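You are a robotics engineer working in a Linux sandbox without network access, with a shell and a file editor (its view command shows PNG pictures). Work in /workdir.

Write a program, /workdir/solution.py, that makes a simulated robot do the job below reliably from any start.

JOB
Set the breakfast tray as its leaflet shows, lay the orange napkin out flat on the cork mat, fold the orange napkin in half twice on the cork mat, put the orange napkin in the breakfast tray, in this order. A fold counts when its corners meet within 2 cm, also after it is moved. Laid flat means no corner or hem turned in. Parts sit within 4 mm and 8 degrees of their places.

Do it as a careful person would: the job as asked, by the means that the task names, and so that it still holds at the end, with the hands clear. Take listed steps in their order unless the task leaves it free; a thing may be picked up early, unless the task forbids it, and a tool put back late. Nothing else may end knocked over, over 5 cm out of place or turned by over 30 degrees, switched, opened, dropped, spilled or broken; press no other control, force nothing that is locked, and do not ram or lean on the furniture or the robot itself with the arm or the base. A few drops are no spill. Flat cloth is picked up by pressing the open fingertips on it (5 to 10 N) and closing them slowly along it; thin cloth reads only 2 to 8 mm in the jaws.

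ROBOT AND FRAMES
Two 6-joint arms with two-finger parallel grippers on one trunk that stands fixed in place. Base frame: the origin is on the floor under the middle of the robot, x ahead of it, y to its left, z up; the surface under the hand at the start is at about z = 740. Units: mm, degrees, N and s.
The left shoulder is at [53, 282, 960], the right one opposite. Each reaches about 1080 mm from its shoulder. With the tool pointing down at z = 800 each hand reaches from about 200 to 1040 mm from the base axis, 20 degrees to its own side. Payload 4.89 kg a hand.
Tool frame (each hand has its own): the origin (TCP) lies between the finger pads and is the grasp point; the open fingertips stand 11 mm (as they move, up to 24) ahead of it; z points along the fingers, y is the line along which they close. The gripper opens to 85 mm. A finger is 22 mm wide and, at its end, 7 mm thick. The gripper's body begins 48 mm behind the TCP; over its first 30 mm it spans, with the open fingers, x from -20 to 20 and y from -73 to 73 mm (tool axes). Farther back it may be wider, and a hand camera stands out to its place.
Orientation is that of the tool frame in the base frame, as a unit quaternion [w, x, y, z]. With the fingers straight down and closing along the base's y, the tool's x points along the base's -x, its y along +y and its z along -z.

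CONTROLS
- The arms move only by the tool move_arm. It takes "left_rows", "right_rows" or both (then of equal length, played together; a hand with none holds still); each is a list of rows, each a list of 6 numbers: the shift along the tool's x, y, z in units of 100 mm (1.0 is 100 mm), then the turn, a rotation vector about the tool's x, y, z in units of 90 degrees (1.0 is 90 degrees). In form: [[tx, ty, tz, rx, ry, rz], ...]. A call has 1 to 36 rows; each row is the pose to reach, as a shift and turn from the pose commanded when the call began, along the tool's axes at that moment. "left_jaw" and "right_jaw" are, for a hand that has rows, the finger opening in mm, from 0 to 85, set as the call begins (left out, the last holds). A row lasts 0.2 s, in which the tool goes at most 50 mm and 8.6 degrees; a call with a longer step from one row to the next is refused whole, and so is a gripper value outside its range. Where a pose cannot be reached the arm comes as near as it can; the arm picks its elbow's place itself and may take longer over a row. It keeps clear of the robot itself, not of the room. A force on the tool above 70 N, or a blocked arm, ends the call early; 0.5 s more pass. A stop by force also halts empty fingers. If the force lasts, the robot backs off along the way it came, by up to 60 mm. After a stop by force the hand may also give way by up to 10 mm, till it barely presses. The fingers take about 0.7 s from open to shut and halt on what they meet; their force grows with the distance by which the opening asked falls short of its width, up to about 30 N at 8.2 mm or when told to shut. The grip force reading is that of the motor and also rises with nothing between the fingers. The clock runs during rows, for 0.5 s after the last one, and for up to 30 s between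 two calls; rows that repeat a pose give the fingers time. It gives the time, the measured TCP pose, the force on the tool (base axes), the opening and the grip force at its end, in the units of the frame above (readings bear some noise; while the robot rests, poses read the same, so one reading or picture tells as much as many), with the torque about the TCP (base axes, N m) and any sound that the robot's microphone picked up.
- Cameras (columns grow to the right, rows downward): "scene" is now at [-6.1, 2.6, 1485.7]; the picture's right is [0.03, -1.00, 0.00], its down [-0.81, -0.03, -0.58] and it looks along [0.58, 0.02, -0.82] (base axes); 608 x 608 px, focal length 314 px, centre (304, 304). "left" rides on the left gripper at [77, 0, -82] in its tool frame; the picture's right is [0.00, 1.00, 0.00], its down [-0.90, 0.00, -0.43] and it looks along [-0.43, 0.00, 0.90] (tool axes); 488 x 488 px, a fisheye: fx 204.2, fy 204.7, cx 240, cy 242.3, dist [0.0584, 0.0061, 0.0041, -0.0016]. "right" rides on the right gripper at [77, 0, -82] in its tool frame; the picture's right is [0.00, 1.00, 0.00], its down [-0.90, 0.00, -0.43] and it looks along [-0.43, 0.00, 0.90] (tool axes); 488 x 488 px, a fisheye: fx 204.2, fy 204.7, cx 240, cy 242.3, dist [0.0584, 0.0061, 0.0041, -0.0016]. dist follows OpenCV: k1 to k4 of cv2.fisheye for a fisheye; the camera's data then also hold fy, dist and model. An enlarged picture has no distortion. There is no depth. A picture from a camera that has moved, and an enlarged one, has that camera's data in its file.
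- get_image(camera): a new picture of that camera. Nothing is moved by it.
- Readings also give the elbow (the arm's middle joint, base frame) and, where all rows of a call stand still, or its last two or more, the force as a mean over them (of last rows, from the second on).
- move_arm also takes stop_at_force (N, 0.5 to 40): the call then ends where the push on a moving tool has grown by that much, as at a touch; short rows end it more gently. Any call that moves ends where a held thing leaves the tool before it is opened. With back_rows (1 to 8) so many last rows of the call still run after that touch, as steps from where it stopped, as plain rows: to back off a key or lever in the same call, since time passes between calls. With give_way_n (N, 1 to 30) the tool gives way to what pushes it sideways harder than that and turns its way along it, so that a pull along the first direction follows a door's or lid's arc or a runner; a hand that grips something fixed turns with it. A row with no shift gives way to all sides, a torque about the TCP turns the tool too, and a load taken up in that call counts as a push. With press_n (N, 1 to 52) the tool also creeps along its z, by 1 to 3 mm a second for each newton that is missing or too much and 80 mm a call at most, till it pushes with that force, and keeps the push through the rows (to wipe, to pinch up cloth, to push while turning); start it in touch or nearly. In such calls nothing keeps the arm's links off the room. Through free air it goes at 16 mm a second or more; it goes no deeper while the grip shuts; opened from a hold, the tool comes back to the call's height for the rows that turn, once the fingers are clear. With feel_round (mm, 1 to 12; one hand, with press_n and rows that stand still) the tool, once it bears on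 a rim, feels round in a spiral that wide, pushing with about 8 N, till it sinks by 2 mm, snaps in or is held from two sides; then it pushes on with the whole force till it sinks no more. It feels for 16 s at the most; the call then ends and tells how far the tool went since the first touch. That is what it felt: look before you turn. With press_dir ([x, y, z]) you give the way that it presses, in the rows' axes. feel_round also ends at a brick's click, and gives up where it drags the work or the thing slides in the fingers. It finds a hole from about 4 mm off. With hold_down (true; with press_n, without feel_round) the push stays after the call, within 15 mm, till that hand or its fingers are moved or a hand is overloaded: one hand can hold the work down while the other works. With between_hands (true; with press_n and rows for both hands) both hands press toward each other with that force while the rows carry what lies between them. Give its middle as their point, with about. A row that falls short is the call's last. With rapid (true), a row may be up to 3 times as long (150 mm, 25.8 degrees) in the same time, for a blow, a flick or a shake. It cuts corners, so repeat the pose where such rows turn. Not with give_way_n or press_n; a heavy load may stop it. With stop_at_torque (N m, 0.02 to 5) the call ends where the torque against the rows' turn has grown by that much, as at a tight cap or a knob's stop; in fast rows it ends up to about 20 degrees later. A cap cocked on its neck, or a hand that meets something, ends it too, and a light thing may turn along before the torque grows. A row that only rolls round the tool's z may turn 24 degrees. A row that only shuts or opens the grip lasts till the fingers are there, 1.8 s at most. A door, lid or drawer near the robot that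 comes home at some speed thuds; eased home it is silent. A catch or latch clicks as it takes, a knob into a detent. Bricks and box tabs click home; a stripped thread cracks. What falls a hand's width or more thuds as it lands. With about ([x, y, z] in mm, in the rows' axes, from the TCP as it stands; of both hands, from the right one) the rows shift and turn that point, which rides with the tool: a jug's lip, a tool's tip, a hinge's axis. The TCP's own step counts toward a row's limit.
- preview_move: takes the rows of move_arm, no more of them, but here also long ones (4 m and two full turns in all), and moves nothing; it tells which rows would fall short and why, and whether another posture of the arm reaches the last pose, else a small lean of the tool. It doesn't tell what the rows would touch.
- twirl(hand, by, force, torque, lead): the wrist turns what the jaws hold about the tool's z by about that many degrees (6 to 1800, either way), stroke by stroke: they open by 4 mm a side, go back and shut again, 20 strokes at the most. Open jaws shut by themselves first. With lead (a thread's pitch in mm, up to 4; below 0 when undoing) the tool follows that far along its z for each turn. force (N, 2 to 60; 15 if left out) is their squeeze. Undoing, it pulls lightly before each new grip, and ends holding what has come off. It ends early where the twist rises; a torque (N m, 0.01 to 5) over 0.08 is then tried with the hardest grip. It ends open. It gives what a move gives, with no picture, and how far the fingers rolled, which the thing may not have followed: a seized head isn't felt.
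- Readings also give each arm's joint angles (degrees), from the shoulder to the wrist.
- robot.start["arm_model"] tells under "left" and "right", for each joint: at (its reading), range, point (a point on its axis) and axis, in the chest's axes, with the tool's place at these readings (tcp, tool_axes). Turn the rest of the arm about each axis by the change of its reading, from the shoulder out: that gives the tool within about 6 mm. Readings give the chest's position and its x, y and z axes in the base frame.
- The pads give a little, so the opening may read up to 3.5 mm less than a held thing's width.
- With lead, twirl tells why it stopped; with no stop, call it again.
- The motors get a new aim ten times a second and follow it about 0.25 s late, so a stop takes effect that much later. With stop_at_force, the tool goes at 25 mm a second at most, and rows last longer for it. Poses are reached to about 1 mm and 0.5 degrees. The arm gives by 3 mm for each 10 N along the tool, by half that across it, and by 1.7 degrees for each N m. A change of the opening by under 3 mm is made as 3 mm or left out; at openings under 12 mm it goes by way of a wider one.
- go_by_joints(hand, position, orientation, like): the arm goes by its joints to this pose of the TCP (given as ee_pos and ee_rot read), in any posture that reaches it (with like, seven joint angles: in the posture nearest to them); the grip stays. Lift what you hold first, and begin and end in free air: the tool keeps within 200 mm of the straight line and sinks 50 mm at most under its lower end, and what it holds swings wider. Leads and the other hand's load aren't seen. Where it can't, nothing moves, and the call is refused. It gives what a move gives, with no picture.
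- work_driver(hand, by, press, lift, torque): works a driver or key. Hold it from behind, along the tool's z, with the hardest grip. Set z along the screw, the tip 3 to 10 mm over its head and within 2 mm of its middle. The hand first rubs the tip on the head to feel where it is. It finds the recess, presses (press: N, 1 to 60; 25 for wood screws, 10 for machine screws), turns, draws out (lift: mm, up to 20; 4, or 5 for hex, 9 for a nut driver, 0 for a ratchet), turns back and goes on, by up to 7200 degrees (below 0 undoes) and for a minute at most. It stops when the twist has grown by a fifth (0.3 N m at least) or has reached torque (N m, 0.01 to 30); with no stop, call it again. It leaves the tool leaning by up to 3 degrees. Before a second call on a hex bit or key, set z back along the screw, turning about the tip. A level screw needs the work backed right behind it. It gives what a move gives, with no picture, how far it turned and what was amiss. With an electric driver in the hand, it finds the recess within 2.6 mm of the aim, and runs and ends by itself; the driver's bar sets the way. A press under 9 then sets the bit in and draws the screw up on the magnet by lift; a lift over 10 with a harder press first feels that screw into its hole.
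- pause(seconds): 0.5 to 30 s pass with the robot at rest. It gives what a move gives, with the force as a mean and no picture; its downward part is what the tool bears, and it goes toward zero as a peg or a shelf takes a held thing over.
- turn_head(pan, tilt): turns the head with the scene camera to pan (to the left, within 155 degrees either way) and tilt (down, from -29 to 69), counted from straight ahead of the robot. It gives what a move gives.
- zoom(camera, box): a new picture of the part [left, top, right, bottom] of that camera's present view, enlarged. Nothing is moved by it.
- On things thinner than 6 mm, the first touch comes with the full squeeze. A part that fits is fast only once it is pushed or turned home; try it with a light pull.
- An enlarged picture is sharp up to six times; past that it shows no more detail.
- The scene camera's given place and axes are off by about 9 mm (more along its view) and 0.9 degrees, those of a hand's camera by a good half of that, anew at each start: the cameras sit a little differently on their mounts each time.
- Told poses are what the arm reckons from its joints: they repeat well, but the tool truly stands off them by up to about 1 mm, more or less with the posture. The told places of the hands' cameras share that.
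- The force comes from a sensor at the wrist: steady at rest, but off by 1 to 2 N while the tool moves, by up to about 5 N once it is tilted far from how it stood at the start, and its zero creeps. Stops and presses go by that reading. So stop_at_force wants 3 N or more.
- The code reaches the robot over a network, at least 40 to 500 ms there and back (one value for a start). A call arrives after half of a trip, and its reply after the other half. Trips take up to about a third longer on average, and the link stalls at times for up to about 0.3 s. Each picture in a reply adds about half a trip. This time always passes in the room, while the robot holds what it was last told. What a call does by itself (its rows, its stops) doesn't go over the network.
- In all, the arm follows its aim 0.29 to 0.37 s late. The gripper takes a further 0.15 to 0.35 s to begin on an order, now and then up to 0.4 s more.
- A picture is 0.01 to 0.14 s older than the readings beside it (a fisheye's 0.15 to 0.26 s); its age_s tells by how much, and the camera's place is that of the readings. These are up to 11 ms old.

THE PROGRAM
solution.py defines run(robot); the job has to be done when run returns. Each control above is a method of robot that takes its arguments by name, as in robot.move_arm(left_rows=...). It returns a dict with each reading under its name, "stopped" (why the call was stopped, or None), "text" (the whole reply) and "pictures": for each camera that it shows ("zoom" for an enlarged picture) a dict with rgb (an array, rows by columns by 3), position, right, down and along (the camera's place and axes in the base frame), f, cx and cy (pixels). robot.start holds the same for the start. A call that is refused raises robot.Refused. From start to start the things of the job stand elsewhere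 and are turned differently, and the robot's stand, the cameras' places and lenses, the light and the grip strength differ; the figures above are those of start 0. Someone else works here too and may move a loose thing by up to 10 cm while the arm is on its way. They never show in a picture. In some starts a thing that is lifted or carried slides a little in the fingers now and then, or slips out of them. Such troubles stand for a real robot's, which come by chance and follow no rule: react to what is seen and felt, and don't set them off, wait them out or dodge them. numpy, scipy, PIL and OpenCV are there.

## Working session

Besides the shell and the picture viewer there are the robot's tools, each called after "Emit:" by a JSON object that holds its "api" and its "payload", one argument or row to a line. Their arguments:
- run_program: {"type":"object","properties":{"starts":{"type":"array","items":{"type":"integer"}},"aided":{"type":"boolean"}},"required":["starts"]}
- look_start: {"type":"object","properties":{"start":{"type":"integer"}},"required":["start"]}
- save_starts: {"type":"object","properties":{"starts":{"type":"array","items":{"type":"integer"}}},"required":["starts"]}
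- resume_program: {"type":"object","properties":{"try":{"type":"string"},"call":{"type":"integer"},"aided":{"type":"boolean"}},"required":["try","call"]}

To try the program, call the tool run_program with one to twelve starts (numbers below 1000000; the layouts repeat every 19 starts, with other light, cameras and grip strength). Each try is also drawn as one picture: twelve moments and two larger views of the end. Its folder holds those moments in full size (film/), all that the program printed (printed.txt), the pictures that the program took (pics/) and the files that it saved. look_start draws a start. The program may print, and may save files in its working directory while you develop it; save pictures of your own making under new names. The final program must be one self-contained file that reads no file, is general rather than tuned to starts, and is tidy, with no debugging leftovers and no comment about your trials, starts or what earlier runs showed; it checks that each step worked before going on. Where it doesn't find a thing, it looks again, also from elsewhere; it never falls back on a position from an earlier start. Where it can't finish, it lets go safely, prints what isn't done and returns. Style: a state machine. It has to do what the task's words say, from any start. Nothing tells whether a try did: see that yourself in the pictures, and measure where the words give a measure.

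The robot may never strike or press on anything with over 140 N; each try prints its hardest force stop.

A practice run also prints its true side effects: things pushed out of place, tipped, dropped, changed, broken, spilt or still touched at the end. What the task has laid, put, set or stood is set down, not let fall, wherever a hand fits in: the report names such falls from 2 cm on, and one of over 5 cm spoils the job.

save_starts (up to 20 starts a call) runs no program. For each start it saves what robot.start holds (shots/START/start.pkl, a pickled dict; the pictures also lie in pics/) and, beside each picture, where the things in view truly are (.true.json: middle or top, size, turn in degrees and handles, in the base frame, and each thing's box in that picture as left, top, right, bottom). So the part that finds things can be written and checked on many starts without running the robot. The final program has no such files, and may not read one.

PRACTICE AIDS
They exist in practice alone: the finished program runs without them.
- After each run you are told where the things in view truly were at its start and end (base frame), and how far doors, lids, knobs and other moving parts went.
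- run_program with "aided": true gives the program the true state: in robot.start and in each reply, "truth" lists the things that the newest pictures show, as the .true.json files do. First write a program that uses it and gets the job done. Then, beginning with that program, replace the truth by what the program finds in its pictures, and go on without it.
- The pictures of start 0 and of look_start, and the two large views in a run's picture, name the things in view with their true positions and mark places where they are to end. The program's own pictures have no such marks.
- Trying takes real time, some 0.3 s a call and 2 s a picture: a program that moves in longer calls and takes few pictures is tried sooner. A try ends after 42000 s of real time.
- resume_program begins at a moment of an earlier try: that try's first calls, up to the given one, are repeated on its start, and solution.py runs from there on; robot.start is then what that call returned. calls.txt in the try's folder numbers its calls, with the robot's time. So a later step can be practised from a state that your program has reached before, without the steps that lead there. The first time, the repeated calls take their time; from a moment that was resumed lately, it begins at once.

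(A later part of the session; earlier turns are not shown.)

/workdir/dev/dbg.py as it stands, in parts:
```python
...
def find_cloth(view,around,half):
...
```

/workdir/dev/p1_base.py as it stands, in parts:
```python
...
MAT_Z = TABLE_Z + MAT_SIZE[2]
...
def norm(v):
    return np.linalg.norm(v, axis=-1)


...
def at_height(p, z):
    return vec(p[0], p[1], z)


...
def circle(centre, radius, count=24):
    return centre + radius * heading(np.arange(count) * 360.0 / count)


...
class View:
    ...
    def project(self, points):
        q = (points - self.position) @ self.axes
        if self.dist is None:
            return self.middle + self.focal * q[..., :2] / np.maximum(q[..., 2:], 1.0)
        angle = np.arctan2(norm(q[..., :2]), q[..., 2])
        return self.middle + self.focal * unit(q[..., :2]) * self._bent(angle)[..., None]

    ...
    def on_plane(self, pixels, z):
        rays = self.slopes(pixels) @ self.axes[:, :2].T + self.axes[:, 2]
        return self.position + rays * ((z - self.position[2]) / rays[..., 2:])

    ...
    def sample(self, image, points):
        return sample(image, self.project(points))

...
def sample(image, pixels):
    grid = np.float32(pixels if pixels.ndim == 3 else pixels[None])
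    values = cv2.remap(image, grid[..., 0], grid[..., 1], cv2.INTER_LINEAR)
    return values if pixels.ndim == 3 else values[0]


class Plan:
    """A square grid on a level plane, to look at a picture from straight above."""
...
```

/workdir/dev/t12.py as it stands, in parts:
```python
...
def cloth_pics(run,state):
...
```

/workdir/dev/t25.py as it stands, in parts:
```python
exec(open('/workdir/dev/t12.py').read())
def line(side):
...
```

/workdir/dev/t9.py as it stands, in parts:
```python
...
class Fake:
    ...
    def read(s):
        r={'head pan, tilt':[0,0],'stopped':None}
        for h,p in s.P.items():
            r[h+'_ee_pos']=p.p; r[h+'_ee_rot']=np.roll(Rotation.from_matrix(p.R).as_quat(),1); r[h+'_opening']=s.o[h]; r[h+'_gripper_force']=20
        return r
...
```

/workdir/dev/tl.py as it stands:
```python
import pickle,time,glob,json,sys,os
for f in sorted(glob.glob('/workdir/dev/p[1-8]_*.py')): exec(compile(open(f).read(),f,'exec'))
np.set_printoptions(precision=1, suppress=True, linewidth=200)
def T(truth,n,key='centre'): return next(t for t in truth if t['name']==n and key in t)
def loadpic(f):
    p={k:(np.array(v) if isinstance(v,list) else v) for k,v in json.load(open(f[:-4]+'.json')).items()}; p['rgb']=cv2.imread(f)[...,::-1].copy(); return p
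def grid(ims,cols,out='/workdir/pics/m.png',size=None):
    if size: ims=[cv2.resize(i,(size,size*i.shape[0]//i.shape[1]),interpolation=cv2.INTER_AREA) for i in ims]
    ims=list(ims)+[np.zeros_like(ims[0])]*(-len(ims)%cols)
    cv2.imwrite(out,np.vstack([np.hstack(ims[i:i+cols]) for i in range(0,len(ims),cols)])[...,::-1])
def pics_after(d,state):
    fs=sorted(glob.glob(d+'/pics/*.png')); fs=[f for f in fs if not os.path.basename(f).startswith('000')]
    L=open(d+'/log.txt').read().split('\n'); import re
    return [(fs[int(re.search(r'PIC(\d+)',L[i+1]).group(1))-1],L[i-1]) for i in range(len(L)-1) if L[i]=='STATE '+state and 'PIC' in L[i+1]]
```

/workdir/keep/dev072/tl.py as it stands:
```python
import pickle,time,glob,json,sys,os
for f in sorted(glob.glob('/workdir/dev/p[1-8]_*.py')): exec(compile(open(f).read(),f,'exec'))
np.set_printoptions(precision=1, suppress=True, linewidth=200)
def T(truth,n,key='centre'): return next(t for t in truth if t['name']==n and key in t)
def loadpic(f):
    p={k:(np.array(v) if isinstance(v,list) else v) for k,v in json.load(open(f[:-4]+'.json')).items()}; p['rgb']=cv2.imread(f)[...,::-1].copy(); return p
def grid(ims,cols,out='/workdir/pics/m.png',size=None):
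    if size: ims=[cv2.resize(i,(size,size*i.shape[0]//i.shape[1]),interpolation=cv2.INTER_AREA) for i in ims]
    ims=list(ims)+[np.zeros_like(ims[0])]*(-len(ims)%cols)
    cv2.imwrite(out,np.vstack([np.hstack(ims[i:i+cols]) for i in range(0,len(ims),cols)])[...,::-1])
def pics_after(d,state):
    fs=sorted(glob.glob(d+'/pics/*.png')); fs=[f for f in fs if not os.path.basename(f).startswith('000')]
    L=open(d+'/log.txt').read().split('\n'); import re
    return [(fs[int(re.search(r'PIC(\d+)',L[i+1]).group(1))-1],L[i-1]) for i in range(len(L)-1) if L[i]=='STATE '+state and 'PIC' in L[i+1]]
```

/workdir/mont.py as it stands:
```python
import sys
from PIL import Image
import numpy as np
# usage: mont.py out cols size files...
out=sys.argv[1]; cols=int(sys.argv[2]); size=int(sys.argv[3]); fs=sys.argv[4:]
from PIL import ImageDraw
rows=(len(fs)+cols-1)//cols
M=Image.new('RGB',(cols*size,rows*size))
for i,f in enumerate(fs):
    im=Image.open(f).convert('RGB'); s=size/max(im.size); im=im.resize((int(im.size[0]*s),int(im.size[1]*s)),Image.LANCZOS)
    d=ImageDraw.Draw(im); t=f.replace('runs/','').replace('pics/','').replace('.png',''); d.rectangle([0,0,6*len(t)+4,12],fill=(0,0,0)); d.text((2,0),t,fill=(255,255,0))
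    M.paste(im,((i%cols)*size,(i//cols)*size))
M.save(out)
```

View /workdir/pics/m.png

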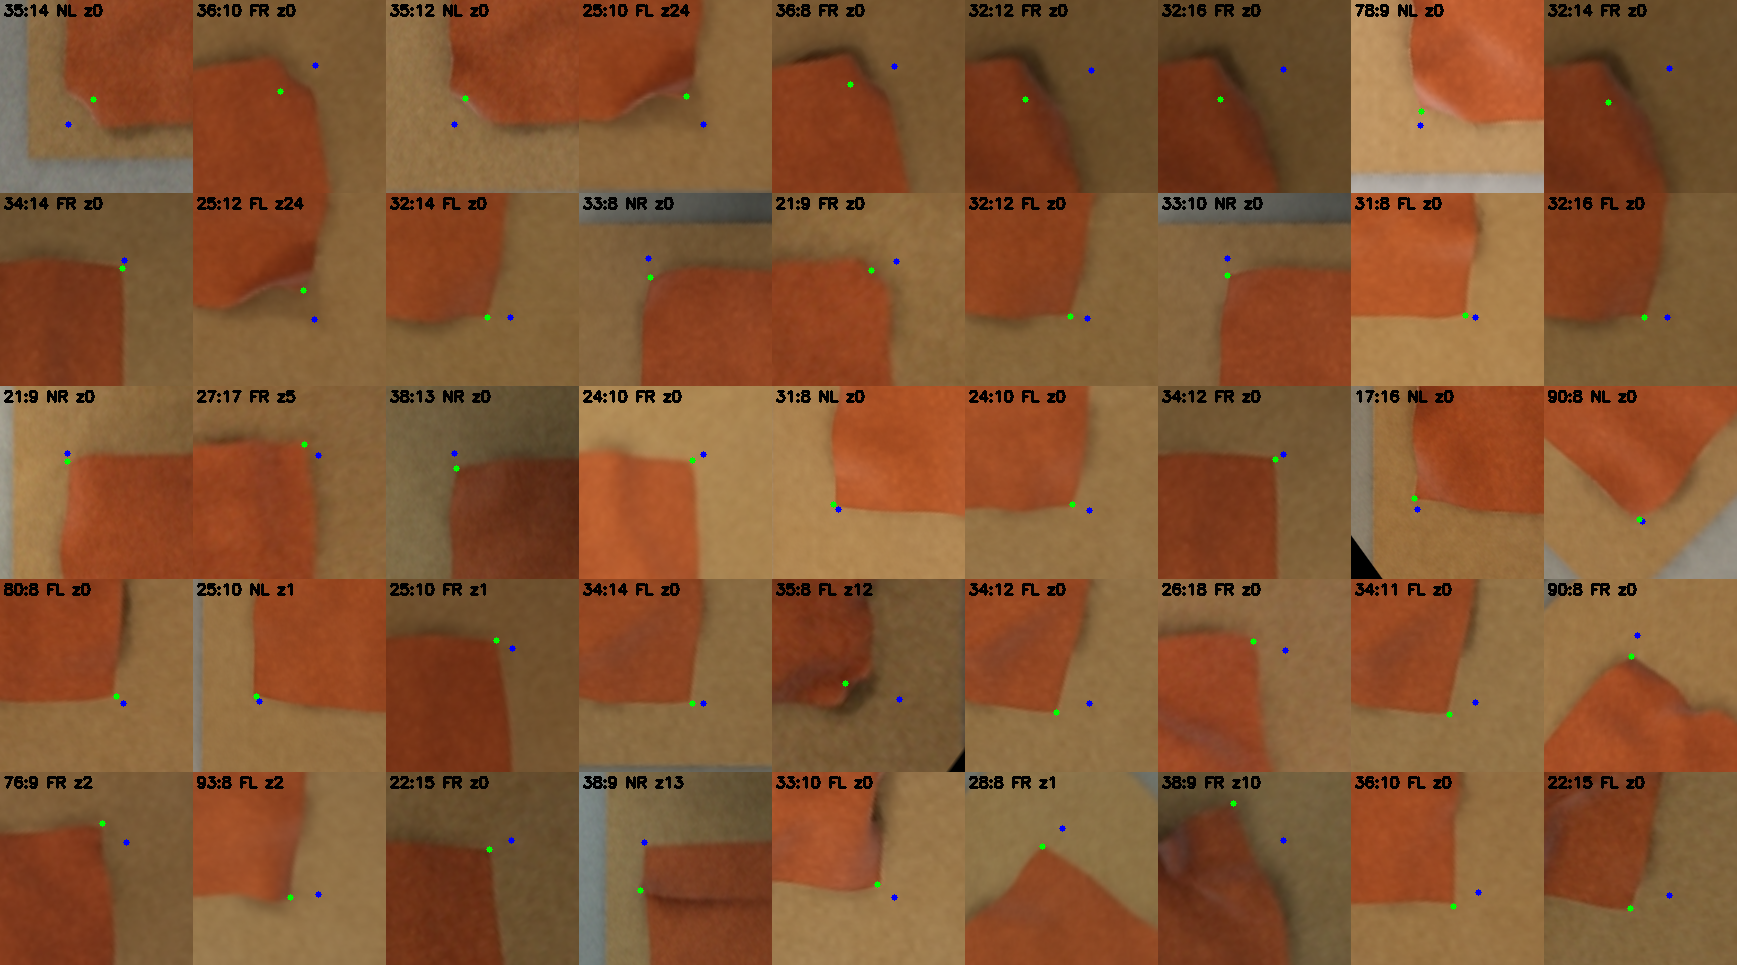

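```bash
cd /workdir && python3 f2.py 072 x | grep "^17\|^43"; grep -n "STATE\|-> cloth\|RESULT\|GAPS" runs/072_start1017/log.txt | sed -n '/fold_once/,$p' | grep -A3 "fold_twice\|press_top" | cut -c1-200; A=runs/072_start1017; ls $A | tr '\n' ' '; ./st 072_start1017 sweep_end 1 | cut -c1-200
```

```text
17 check_strip (141,75,2) (6,1,2) (-287,0,2) (-292,-4,2) 
17 sweep_end   (141,75,2) (2,2,2) (-270,-35,20) (-282,-10,14) 
17 fold_twice  (141,75,0) (8,0,2) (3,-8,28) (-6,4,22) max 28/15
17 check_strip (146,71,0) (2,4,6) (-284,-7,24) (-295,6,0) 
17 sweep_end   (143,70,0) (-5,8,6) (-231,-24,30) (-270,-15,26) 
17 fold_twice  (143,70,0) (-3,7,8) (-2,-33,2) (-15,-14,42) max 46/40
43 check_strip (144,74,0) (2,1,0) (-280,-1,2) (-294,-1,4) 
43 sweep_end   (143,74,0) (-1,1,2) (-277,-13,14) (-281,-12,8) 
43 fold_twice  (143,74,0) (1,2,0) (-2,-1,18) (-1,3,20) max 20/4
43 check_served (-9,-248,4) (-1,-2,4) (-2,2,16) (-5,3,14) max 12/6
624:STATE fold_twice
639:    -> cloth 22 area 0.281 [([614.0, 54.0], 97), ([604.0, 212.0], 111), ([461.0, 204.0], 95), ([468.0, 58.0], 90)]
640:RESULT fold_twice sides [155.  158.9 158.3 150.8] gaps [7.9 8.8 6.4 1. ] | open 0.26 top 771.0 z [745. 744. 765. 771.] d01,12,23,30,02,13 [ 8.1 22.2 16.2 27.7 24.7 28.3]
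642:STATE press_top_corner
652:    -> cloth 24 area 0.285 [([614.0, 55.0], 94), ([621.0, 207.0], 102), ([460.0, 204.0], 96), ([468.0, 58.0], 92)]
653:RESULT press_top_corner sides [152.5 160.  164.2 150.2] gaps [5.3 6.2 5.3 0.7] | open 0.27 top 765.0 z [746. 744. 756. 762.] d01,12,23,30,02,13 [ 8.2 13.9 16.4 16.5 15.2 21.7]
655:STATE inspect_napkin
658:    -> cloth 26 area 0.281 [([612.0, 55.0], 95), ([620.0, 204.0], 101), ([461.0, 203.0], 95), ([467.0, 60.0], 92)]
659:RESULT inspect_napkin sides [151.8 157.3 163.1 150.7] gaps [5.9 6.8 7.1 1.5] | open 0.27 top 765.0 z [746. 744. 756. 762.] d01,12,23,30,02,13 [ 8.2 13.9 16.4 16.5 15.2 21.7]
--
983:STATE fold_twice
998:    -> cloth 42 area 0.269 [([605.0, 56.0], 128), ([631.0, 84.0], 129), ([604.0, 206.0], 112), ([469.0, 210.0], 87), ([473.0, 59.0], 88)]
999:RESULT fold_twice sides [164.3 154.4 146.9 154.8] gaps [28.4  7.9  5.   0.5] | open 0.25 top 785.0 z [785. 744. 751. 745.] d01,12,23,30,02,13 [45.8 10.3 40.5 46.2 41.7 33.1]
1001:STATE inspect_napkin
1004:    -> cloth 44 area 0.264 [([603.0, 58.0], 129), ([629.0, 85.0], 138), ([603.0, 206.0], 110), ([470.0, 208.0], 87), ([474.0, 61.0], 91)]
1005:RESULT inspect_napkin sides [163.4 153.1 144.5 154.2] gaps [29.   7.6  6.4  1.2] | open 0.25 top 785.0 z [785. 744. 751. 745.] d01,12,23,30,02,13 [45.8 10.3 40.5 46.2 41.7 33.1]
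c01w.jpg c02w.jpg c03w.jpg c04w.jpg c05w.jpg c06w.jpg c07w.jpg c08w.jpg c09w.jpg c10w.jpg c11w.jpg c12w.jpg c13w.jpg c14w.jpg c15w.jpg c16w.jpg c17h.jpg c18w.jpg c19z.jpg c20g.jpg c21s.jpg c22w.jpg c23z.jpg c24w.jpg c25z.jpg c26w.jpg c27w.jpg c28w.jpg c29w.jpg c30w.jpg c31w.jpg c32w.jpg c33w.jpg c34w.jpg c35w.jpg c36w.jpg c37h.jpg c38w.jpg c39z.jpg c40g.jpg c41s.jpg c42w.jpg c43z.jpg c44w.jpg c45w.jpg c46w.jpg cal.pkl calls.txt film film.png log.txt pics printed.txt solution.py STATE sweep_end
 [334 698.6s] r=13 r_jaw=42.0 l=13 l_jaw=42.0 | l [329,135,810] o42.3 g0.1 | r [450,-602,1120] o42.3 g0.0 
 [335 699.8s] l=2 | l [330,135,769] o42.3 g0.0 
 [336 701.1s] press_n=7.0 l=3 | l [330,134,765] o42.3 g0.4 
 [337 702.4s] press_n=7.0 l=3 l_jaw=28.0 | l [337,134,767] o26.1 g0.3 
 nap [[607,203,746],[604,201,745],[312,193,746],[316,197,745]] 0.5 757.0
 [338 703.7s] press_n=7.0 l=3 l_jaw=14.0 | l [344,135,767] o13.5 g2.6 
 nap [[606,203,746],[604,201,745],[318,190,761],[320,192,758]] 0.49 764.0
 [339 705.6s] l=3 l_jaw=0.0 | l [350,134,768] o2.7 g43.1 
 nap [[606,203,746],[604,201,745],[322,189,753],[332,165,756]] 0.47 774.0
 [340 707.1s] l=4 | l [350,135,779] o2.7 g42.5 
 nap [[606,203,746],[604,201,745],[322,190,757],[334,165,764]] 0.47 785.0
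```

```bash
cd /workdir && A=runs/072_start1017; B=runs/072_start143; ls $B | grep "^c[12]" | tr '\n' ' '; python3 mont.py pics/m.png 5 360 $A/c18w.jpg $A/c20g.jpg $A/c21s.jpg $A/c22w.jpg $A/c24w.jpg $A/c38w.jpg $A/c40g.jpg $A/c41s.jpg $A/c42w.jpg $A/c43z.jpg
```

```text
c10w.jpg c11w.jpg c12w.jpg c13w.jpg c14w.jpg c15w.jpg c16w.jpg c17h.jpg c18w.jpg c19z.jpg c20g.jpg c21s.jpg c22w.jpg c23z.jpg c24w.jpg c25z.jpg c26w.jpg c27z.jpg 
```

View /workdir/pics/m.png

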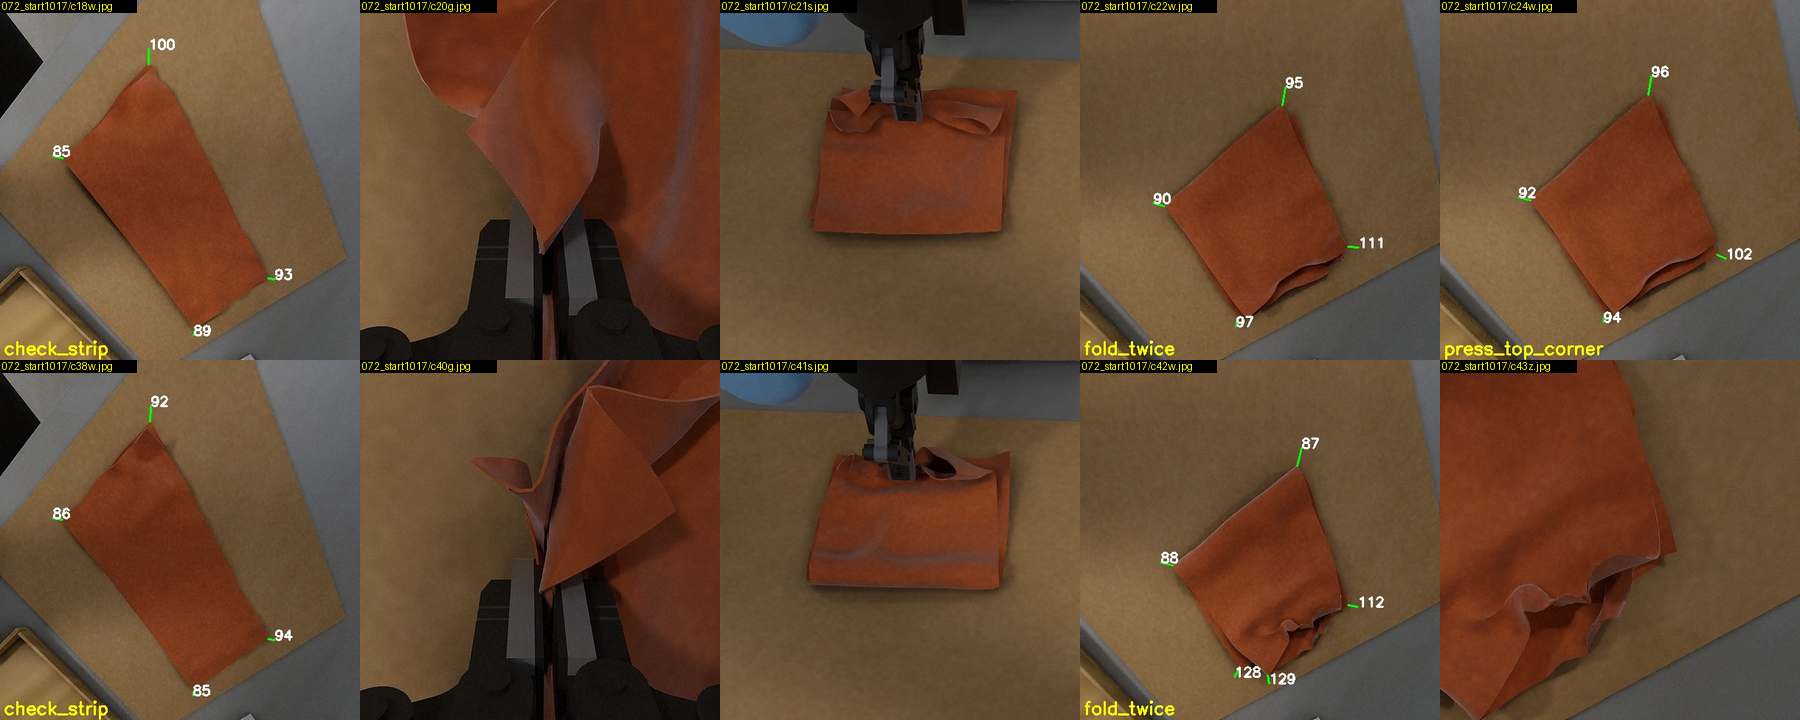

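```bash
cd /workdir && cat > dev/t26.py <<'P'
exec(open('/workdir/dev/t12.py').read())
ims=[]
for run in sys.argv[2:]:
  for name,v,mat,nap,op,st in cloth_pics(run,[sys.argv[1]]):
    cl=find_cloth(v,at_height(nap.mean(0),MAT_Z),220)
    P=Plan(cl.centre,125,1.15); im=v.sample(v.rgb,P.points).copy(); px=lambda p:tuple(np.int32((p-P.origin)[:2]/1.15).tolist())
    im=np.uint8(np.clip(im*(170/im[...,0][90:130,90:130].mean()),0,255))
    for p in nap: cv2.circle(im,px(v.on_plane(v.project(p),MAT_Z)),2,(0,255,0),-1)
    im=np.ascontiguousarray(im.transpose(1,0,2)[::-1,::-1])
    cv2.putText(im,'%s:%s %d'%(run,name[:2],norm(nap[:,None]-nap[None]).max()),(3,15),0,.5,(0,0,0),2); ims.append(im)
grid(ims,8)
P
python3 dev/t26.py check_served 053 058 072
```

```text
(no output)
```

View /workdir/pics/m.png

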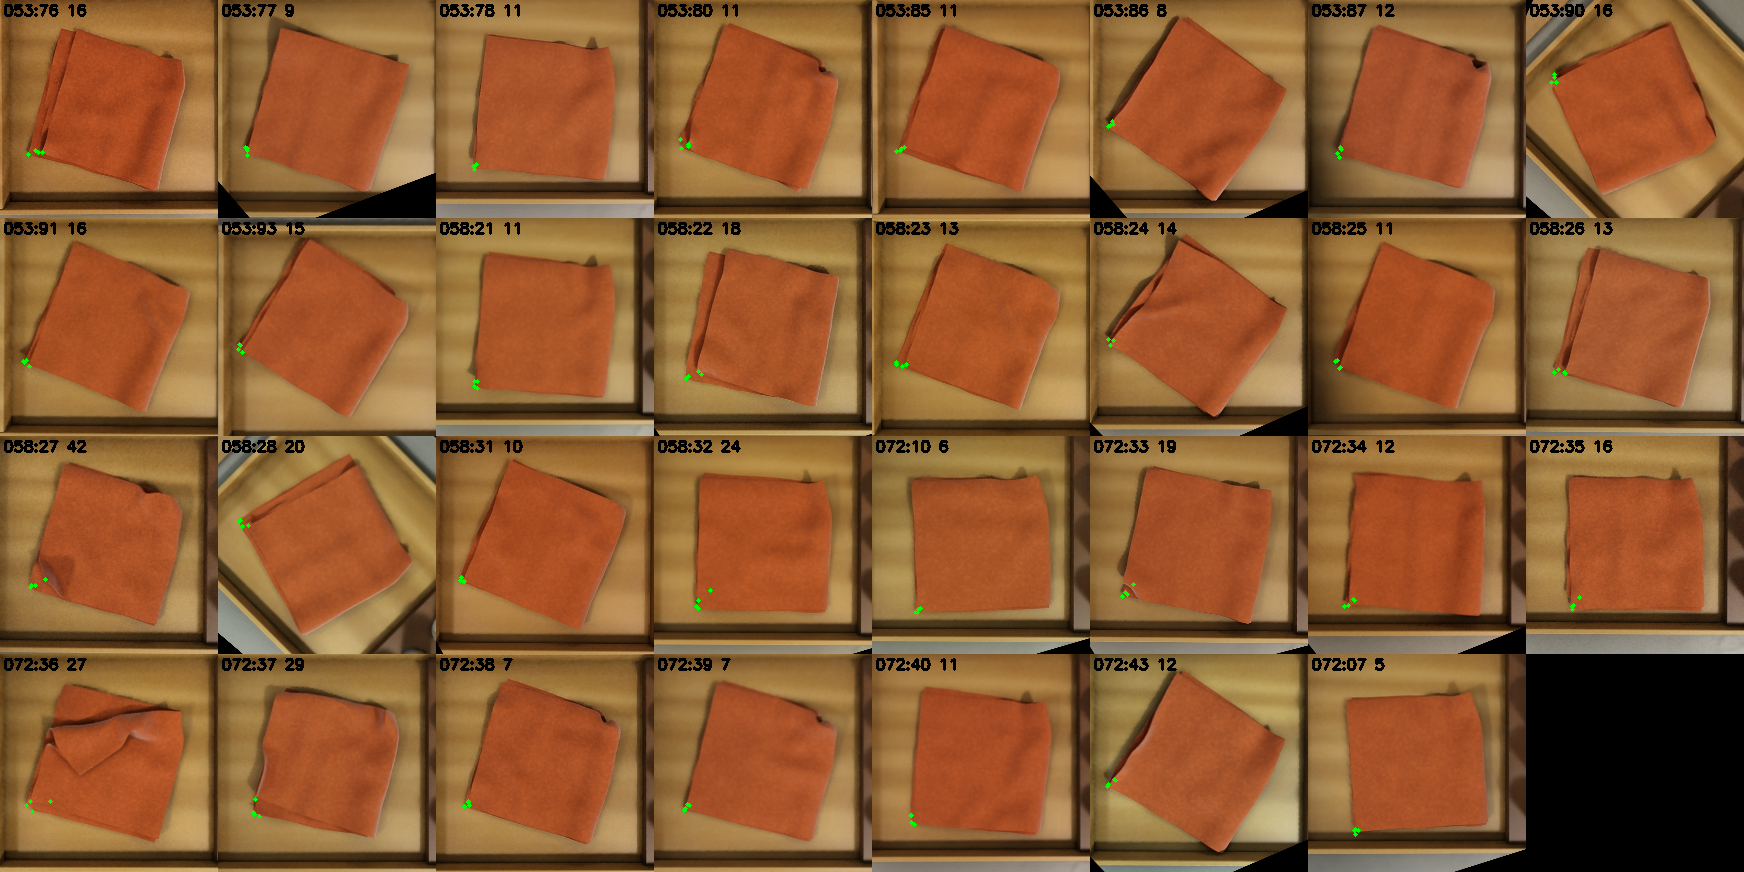

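```bash
cd /workdir && A=runs/072_start136; B=runs/072_start137; C=runs/072_start139; D=runs/072_start140; python3 mont.py pics/m.png 4 400 $A/c14g.jpg $A/c15s.jpg $B/c14g.jpg $B/c15s.jpg $C/c*g.jpg $C/c*s.jpg $D/c*g.jpg $D/c*s.jpg; ./st 072_start136 scoop_end 1 | cut -c1-200;  ./st 072_start136 fold_twice 1 | cut -c1-200
```

```text
STATE scoop_end
 [241 470.3s] r=15 r_jaw=55.7 l=15 l_jaw=55.7 | l [461,123,803] o56.4 g0.1 | r [453,-594,1120] o55.9 g0.0 
 [242 474.0s] l=15 | l [485,122,781] o56.4 g0.0 
 nap [[756,182,747],[739,165,749],[458,158,748],[466,166,750]] 0.48 765.0
 [243 475.9s] l=4 l_jaw=43.8 | l [479,122,778] o44.4 g0.1 
 nap [[756,182,747],[739,165,749],[458,158,747],[465,166,749]] 0.48 766.0
 [244 477.6s] l=4 l_jaw=31.9 | l [474,122,774] o32.4 g0.0 
 nap [[756,182,747],[739,165,749],[458,157,746],[465,166,748]] 0.48 766.0
 [245 479.3s] l=3 l_jaw=20.0 | l [471,122,770] o20.4 g0.0 
 nap [[756,182,747],[739,165,749],[458,157,747],[465,167,749]] 0.48 767.0
 [246 480.6s] l=1 l_jaw=0.0 | l [471,122,770] o1.9 g31.7 
 nap [[756,182,747],[739,165,749],[465,159,758],[471,167,758]] 0.48 770.0
STATE fold_twice
 [248 485.9s] l=21 | l [757,127,776] o1.9 g31.7 
 nap [[757,182,745],[740,165,745],[749,168,779],[759,174,765]] 0.24 781.0
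 nap [[757,182,745],[740,165,745],[750,168,779],[759,174,765]] 0.24 781.0
 nap [[757,182,745],[740,165,745],[750,168,778],[759,174,765]] 0.24 781.0
 [251 487.6s] l=1 l_jaw=20.0 | l [757,127,775] o19.9 g0.1 
 nap [[757,182,744],[740,165,745],[763,169,762],[765,175,753]] 0.25 778.0
 [252 488.9s] l=3 | l [768,126,786] o19.9 g0.1 
 nap [[757,182,744],[740,165,745],[767,169,753],[766,175,744]] 0.25 773.0
 [253 490.6s] l=2 l_jaw=52.0 | l [769,127,786] o52.1 g0.1 
 [254 491.9s] l=3 | l [766,128,829] o52.1 g0.1 
 [255 495.6s] r=15 r_jaw=85.0 l=15 l_jaw=85.0 | l [758,79,932] o85.2 g0.1 | r [452,-594,1119] o85.2 g0.0 
 -> cloth 16 area 0.271 [([762,32],90),([767,175],91),([618,183],83),([619,28],91)]
RESULT fold_twice sides [148.3 150.3 158.1 152] gaps [0.5 8.4 2.3 5] | open 0.25 top 773.0 z [744. 745. 753. 744.] d01,12,23,30,02,13 [24.1 28.4 10.9 11.4 18.7 27]
```

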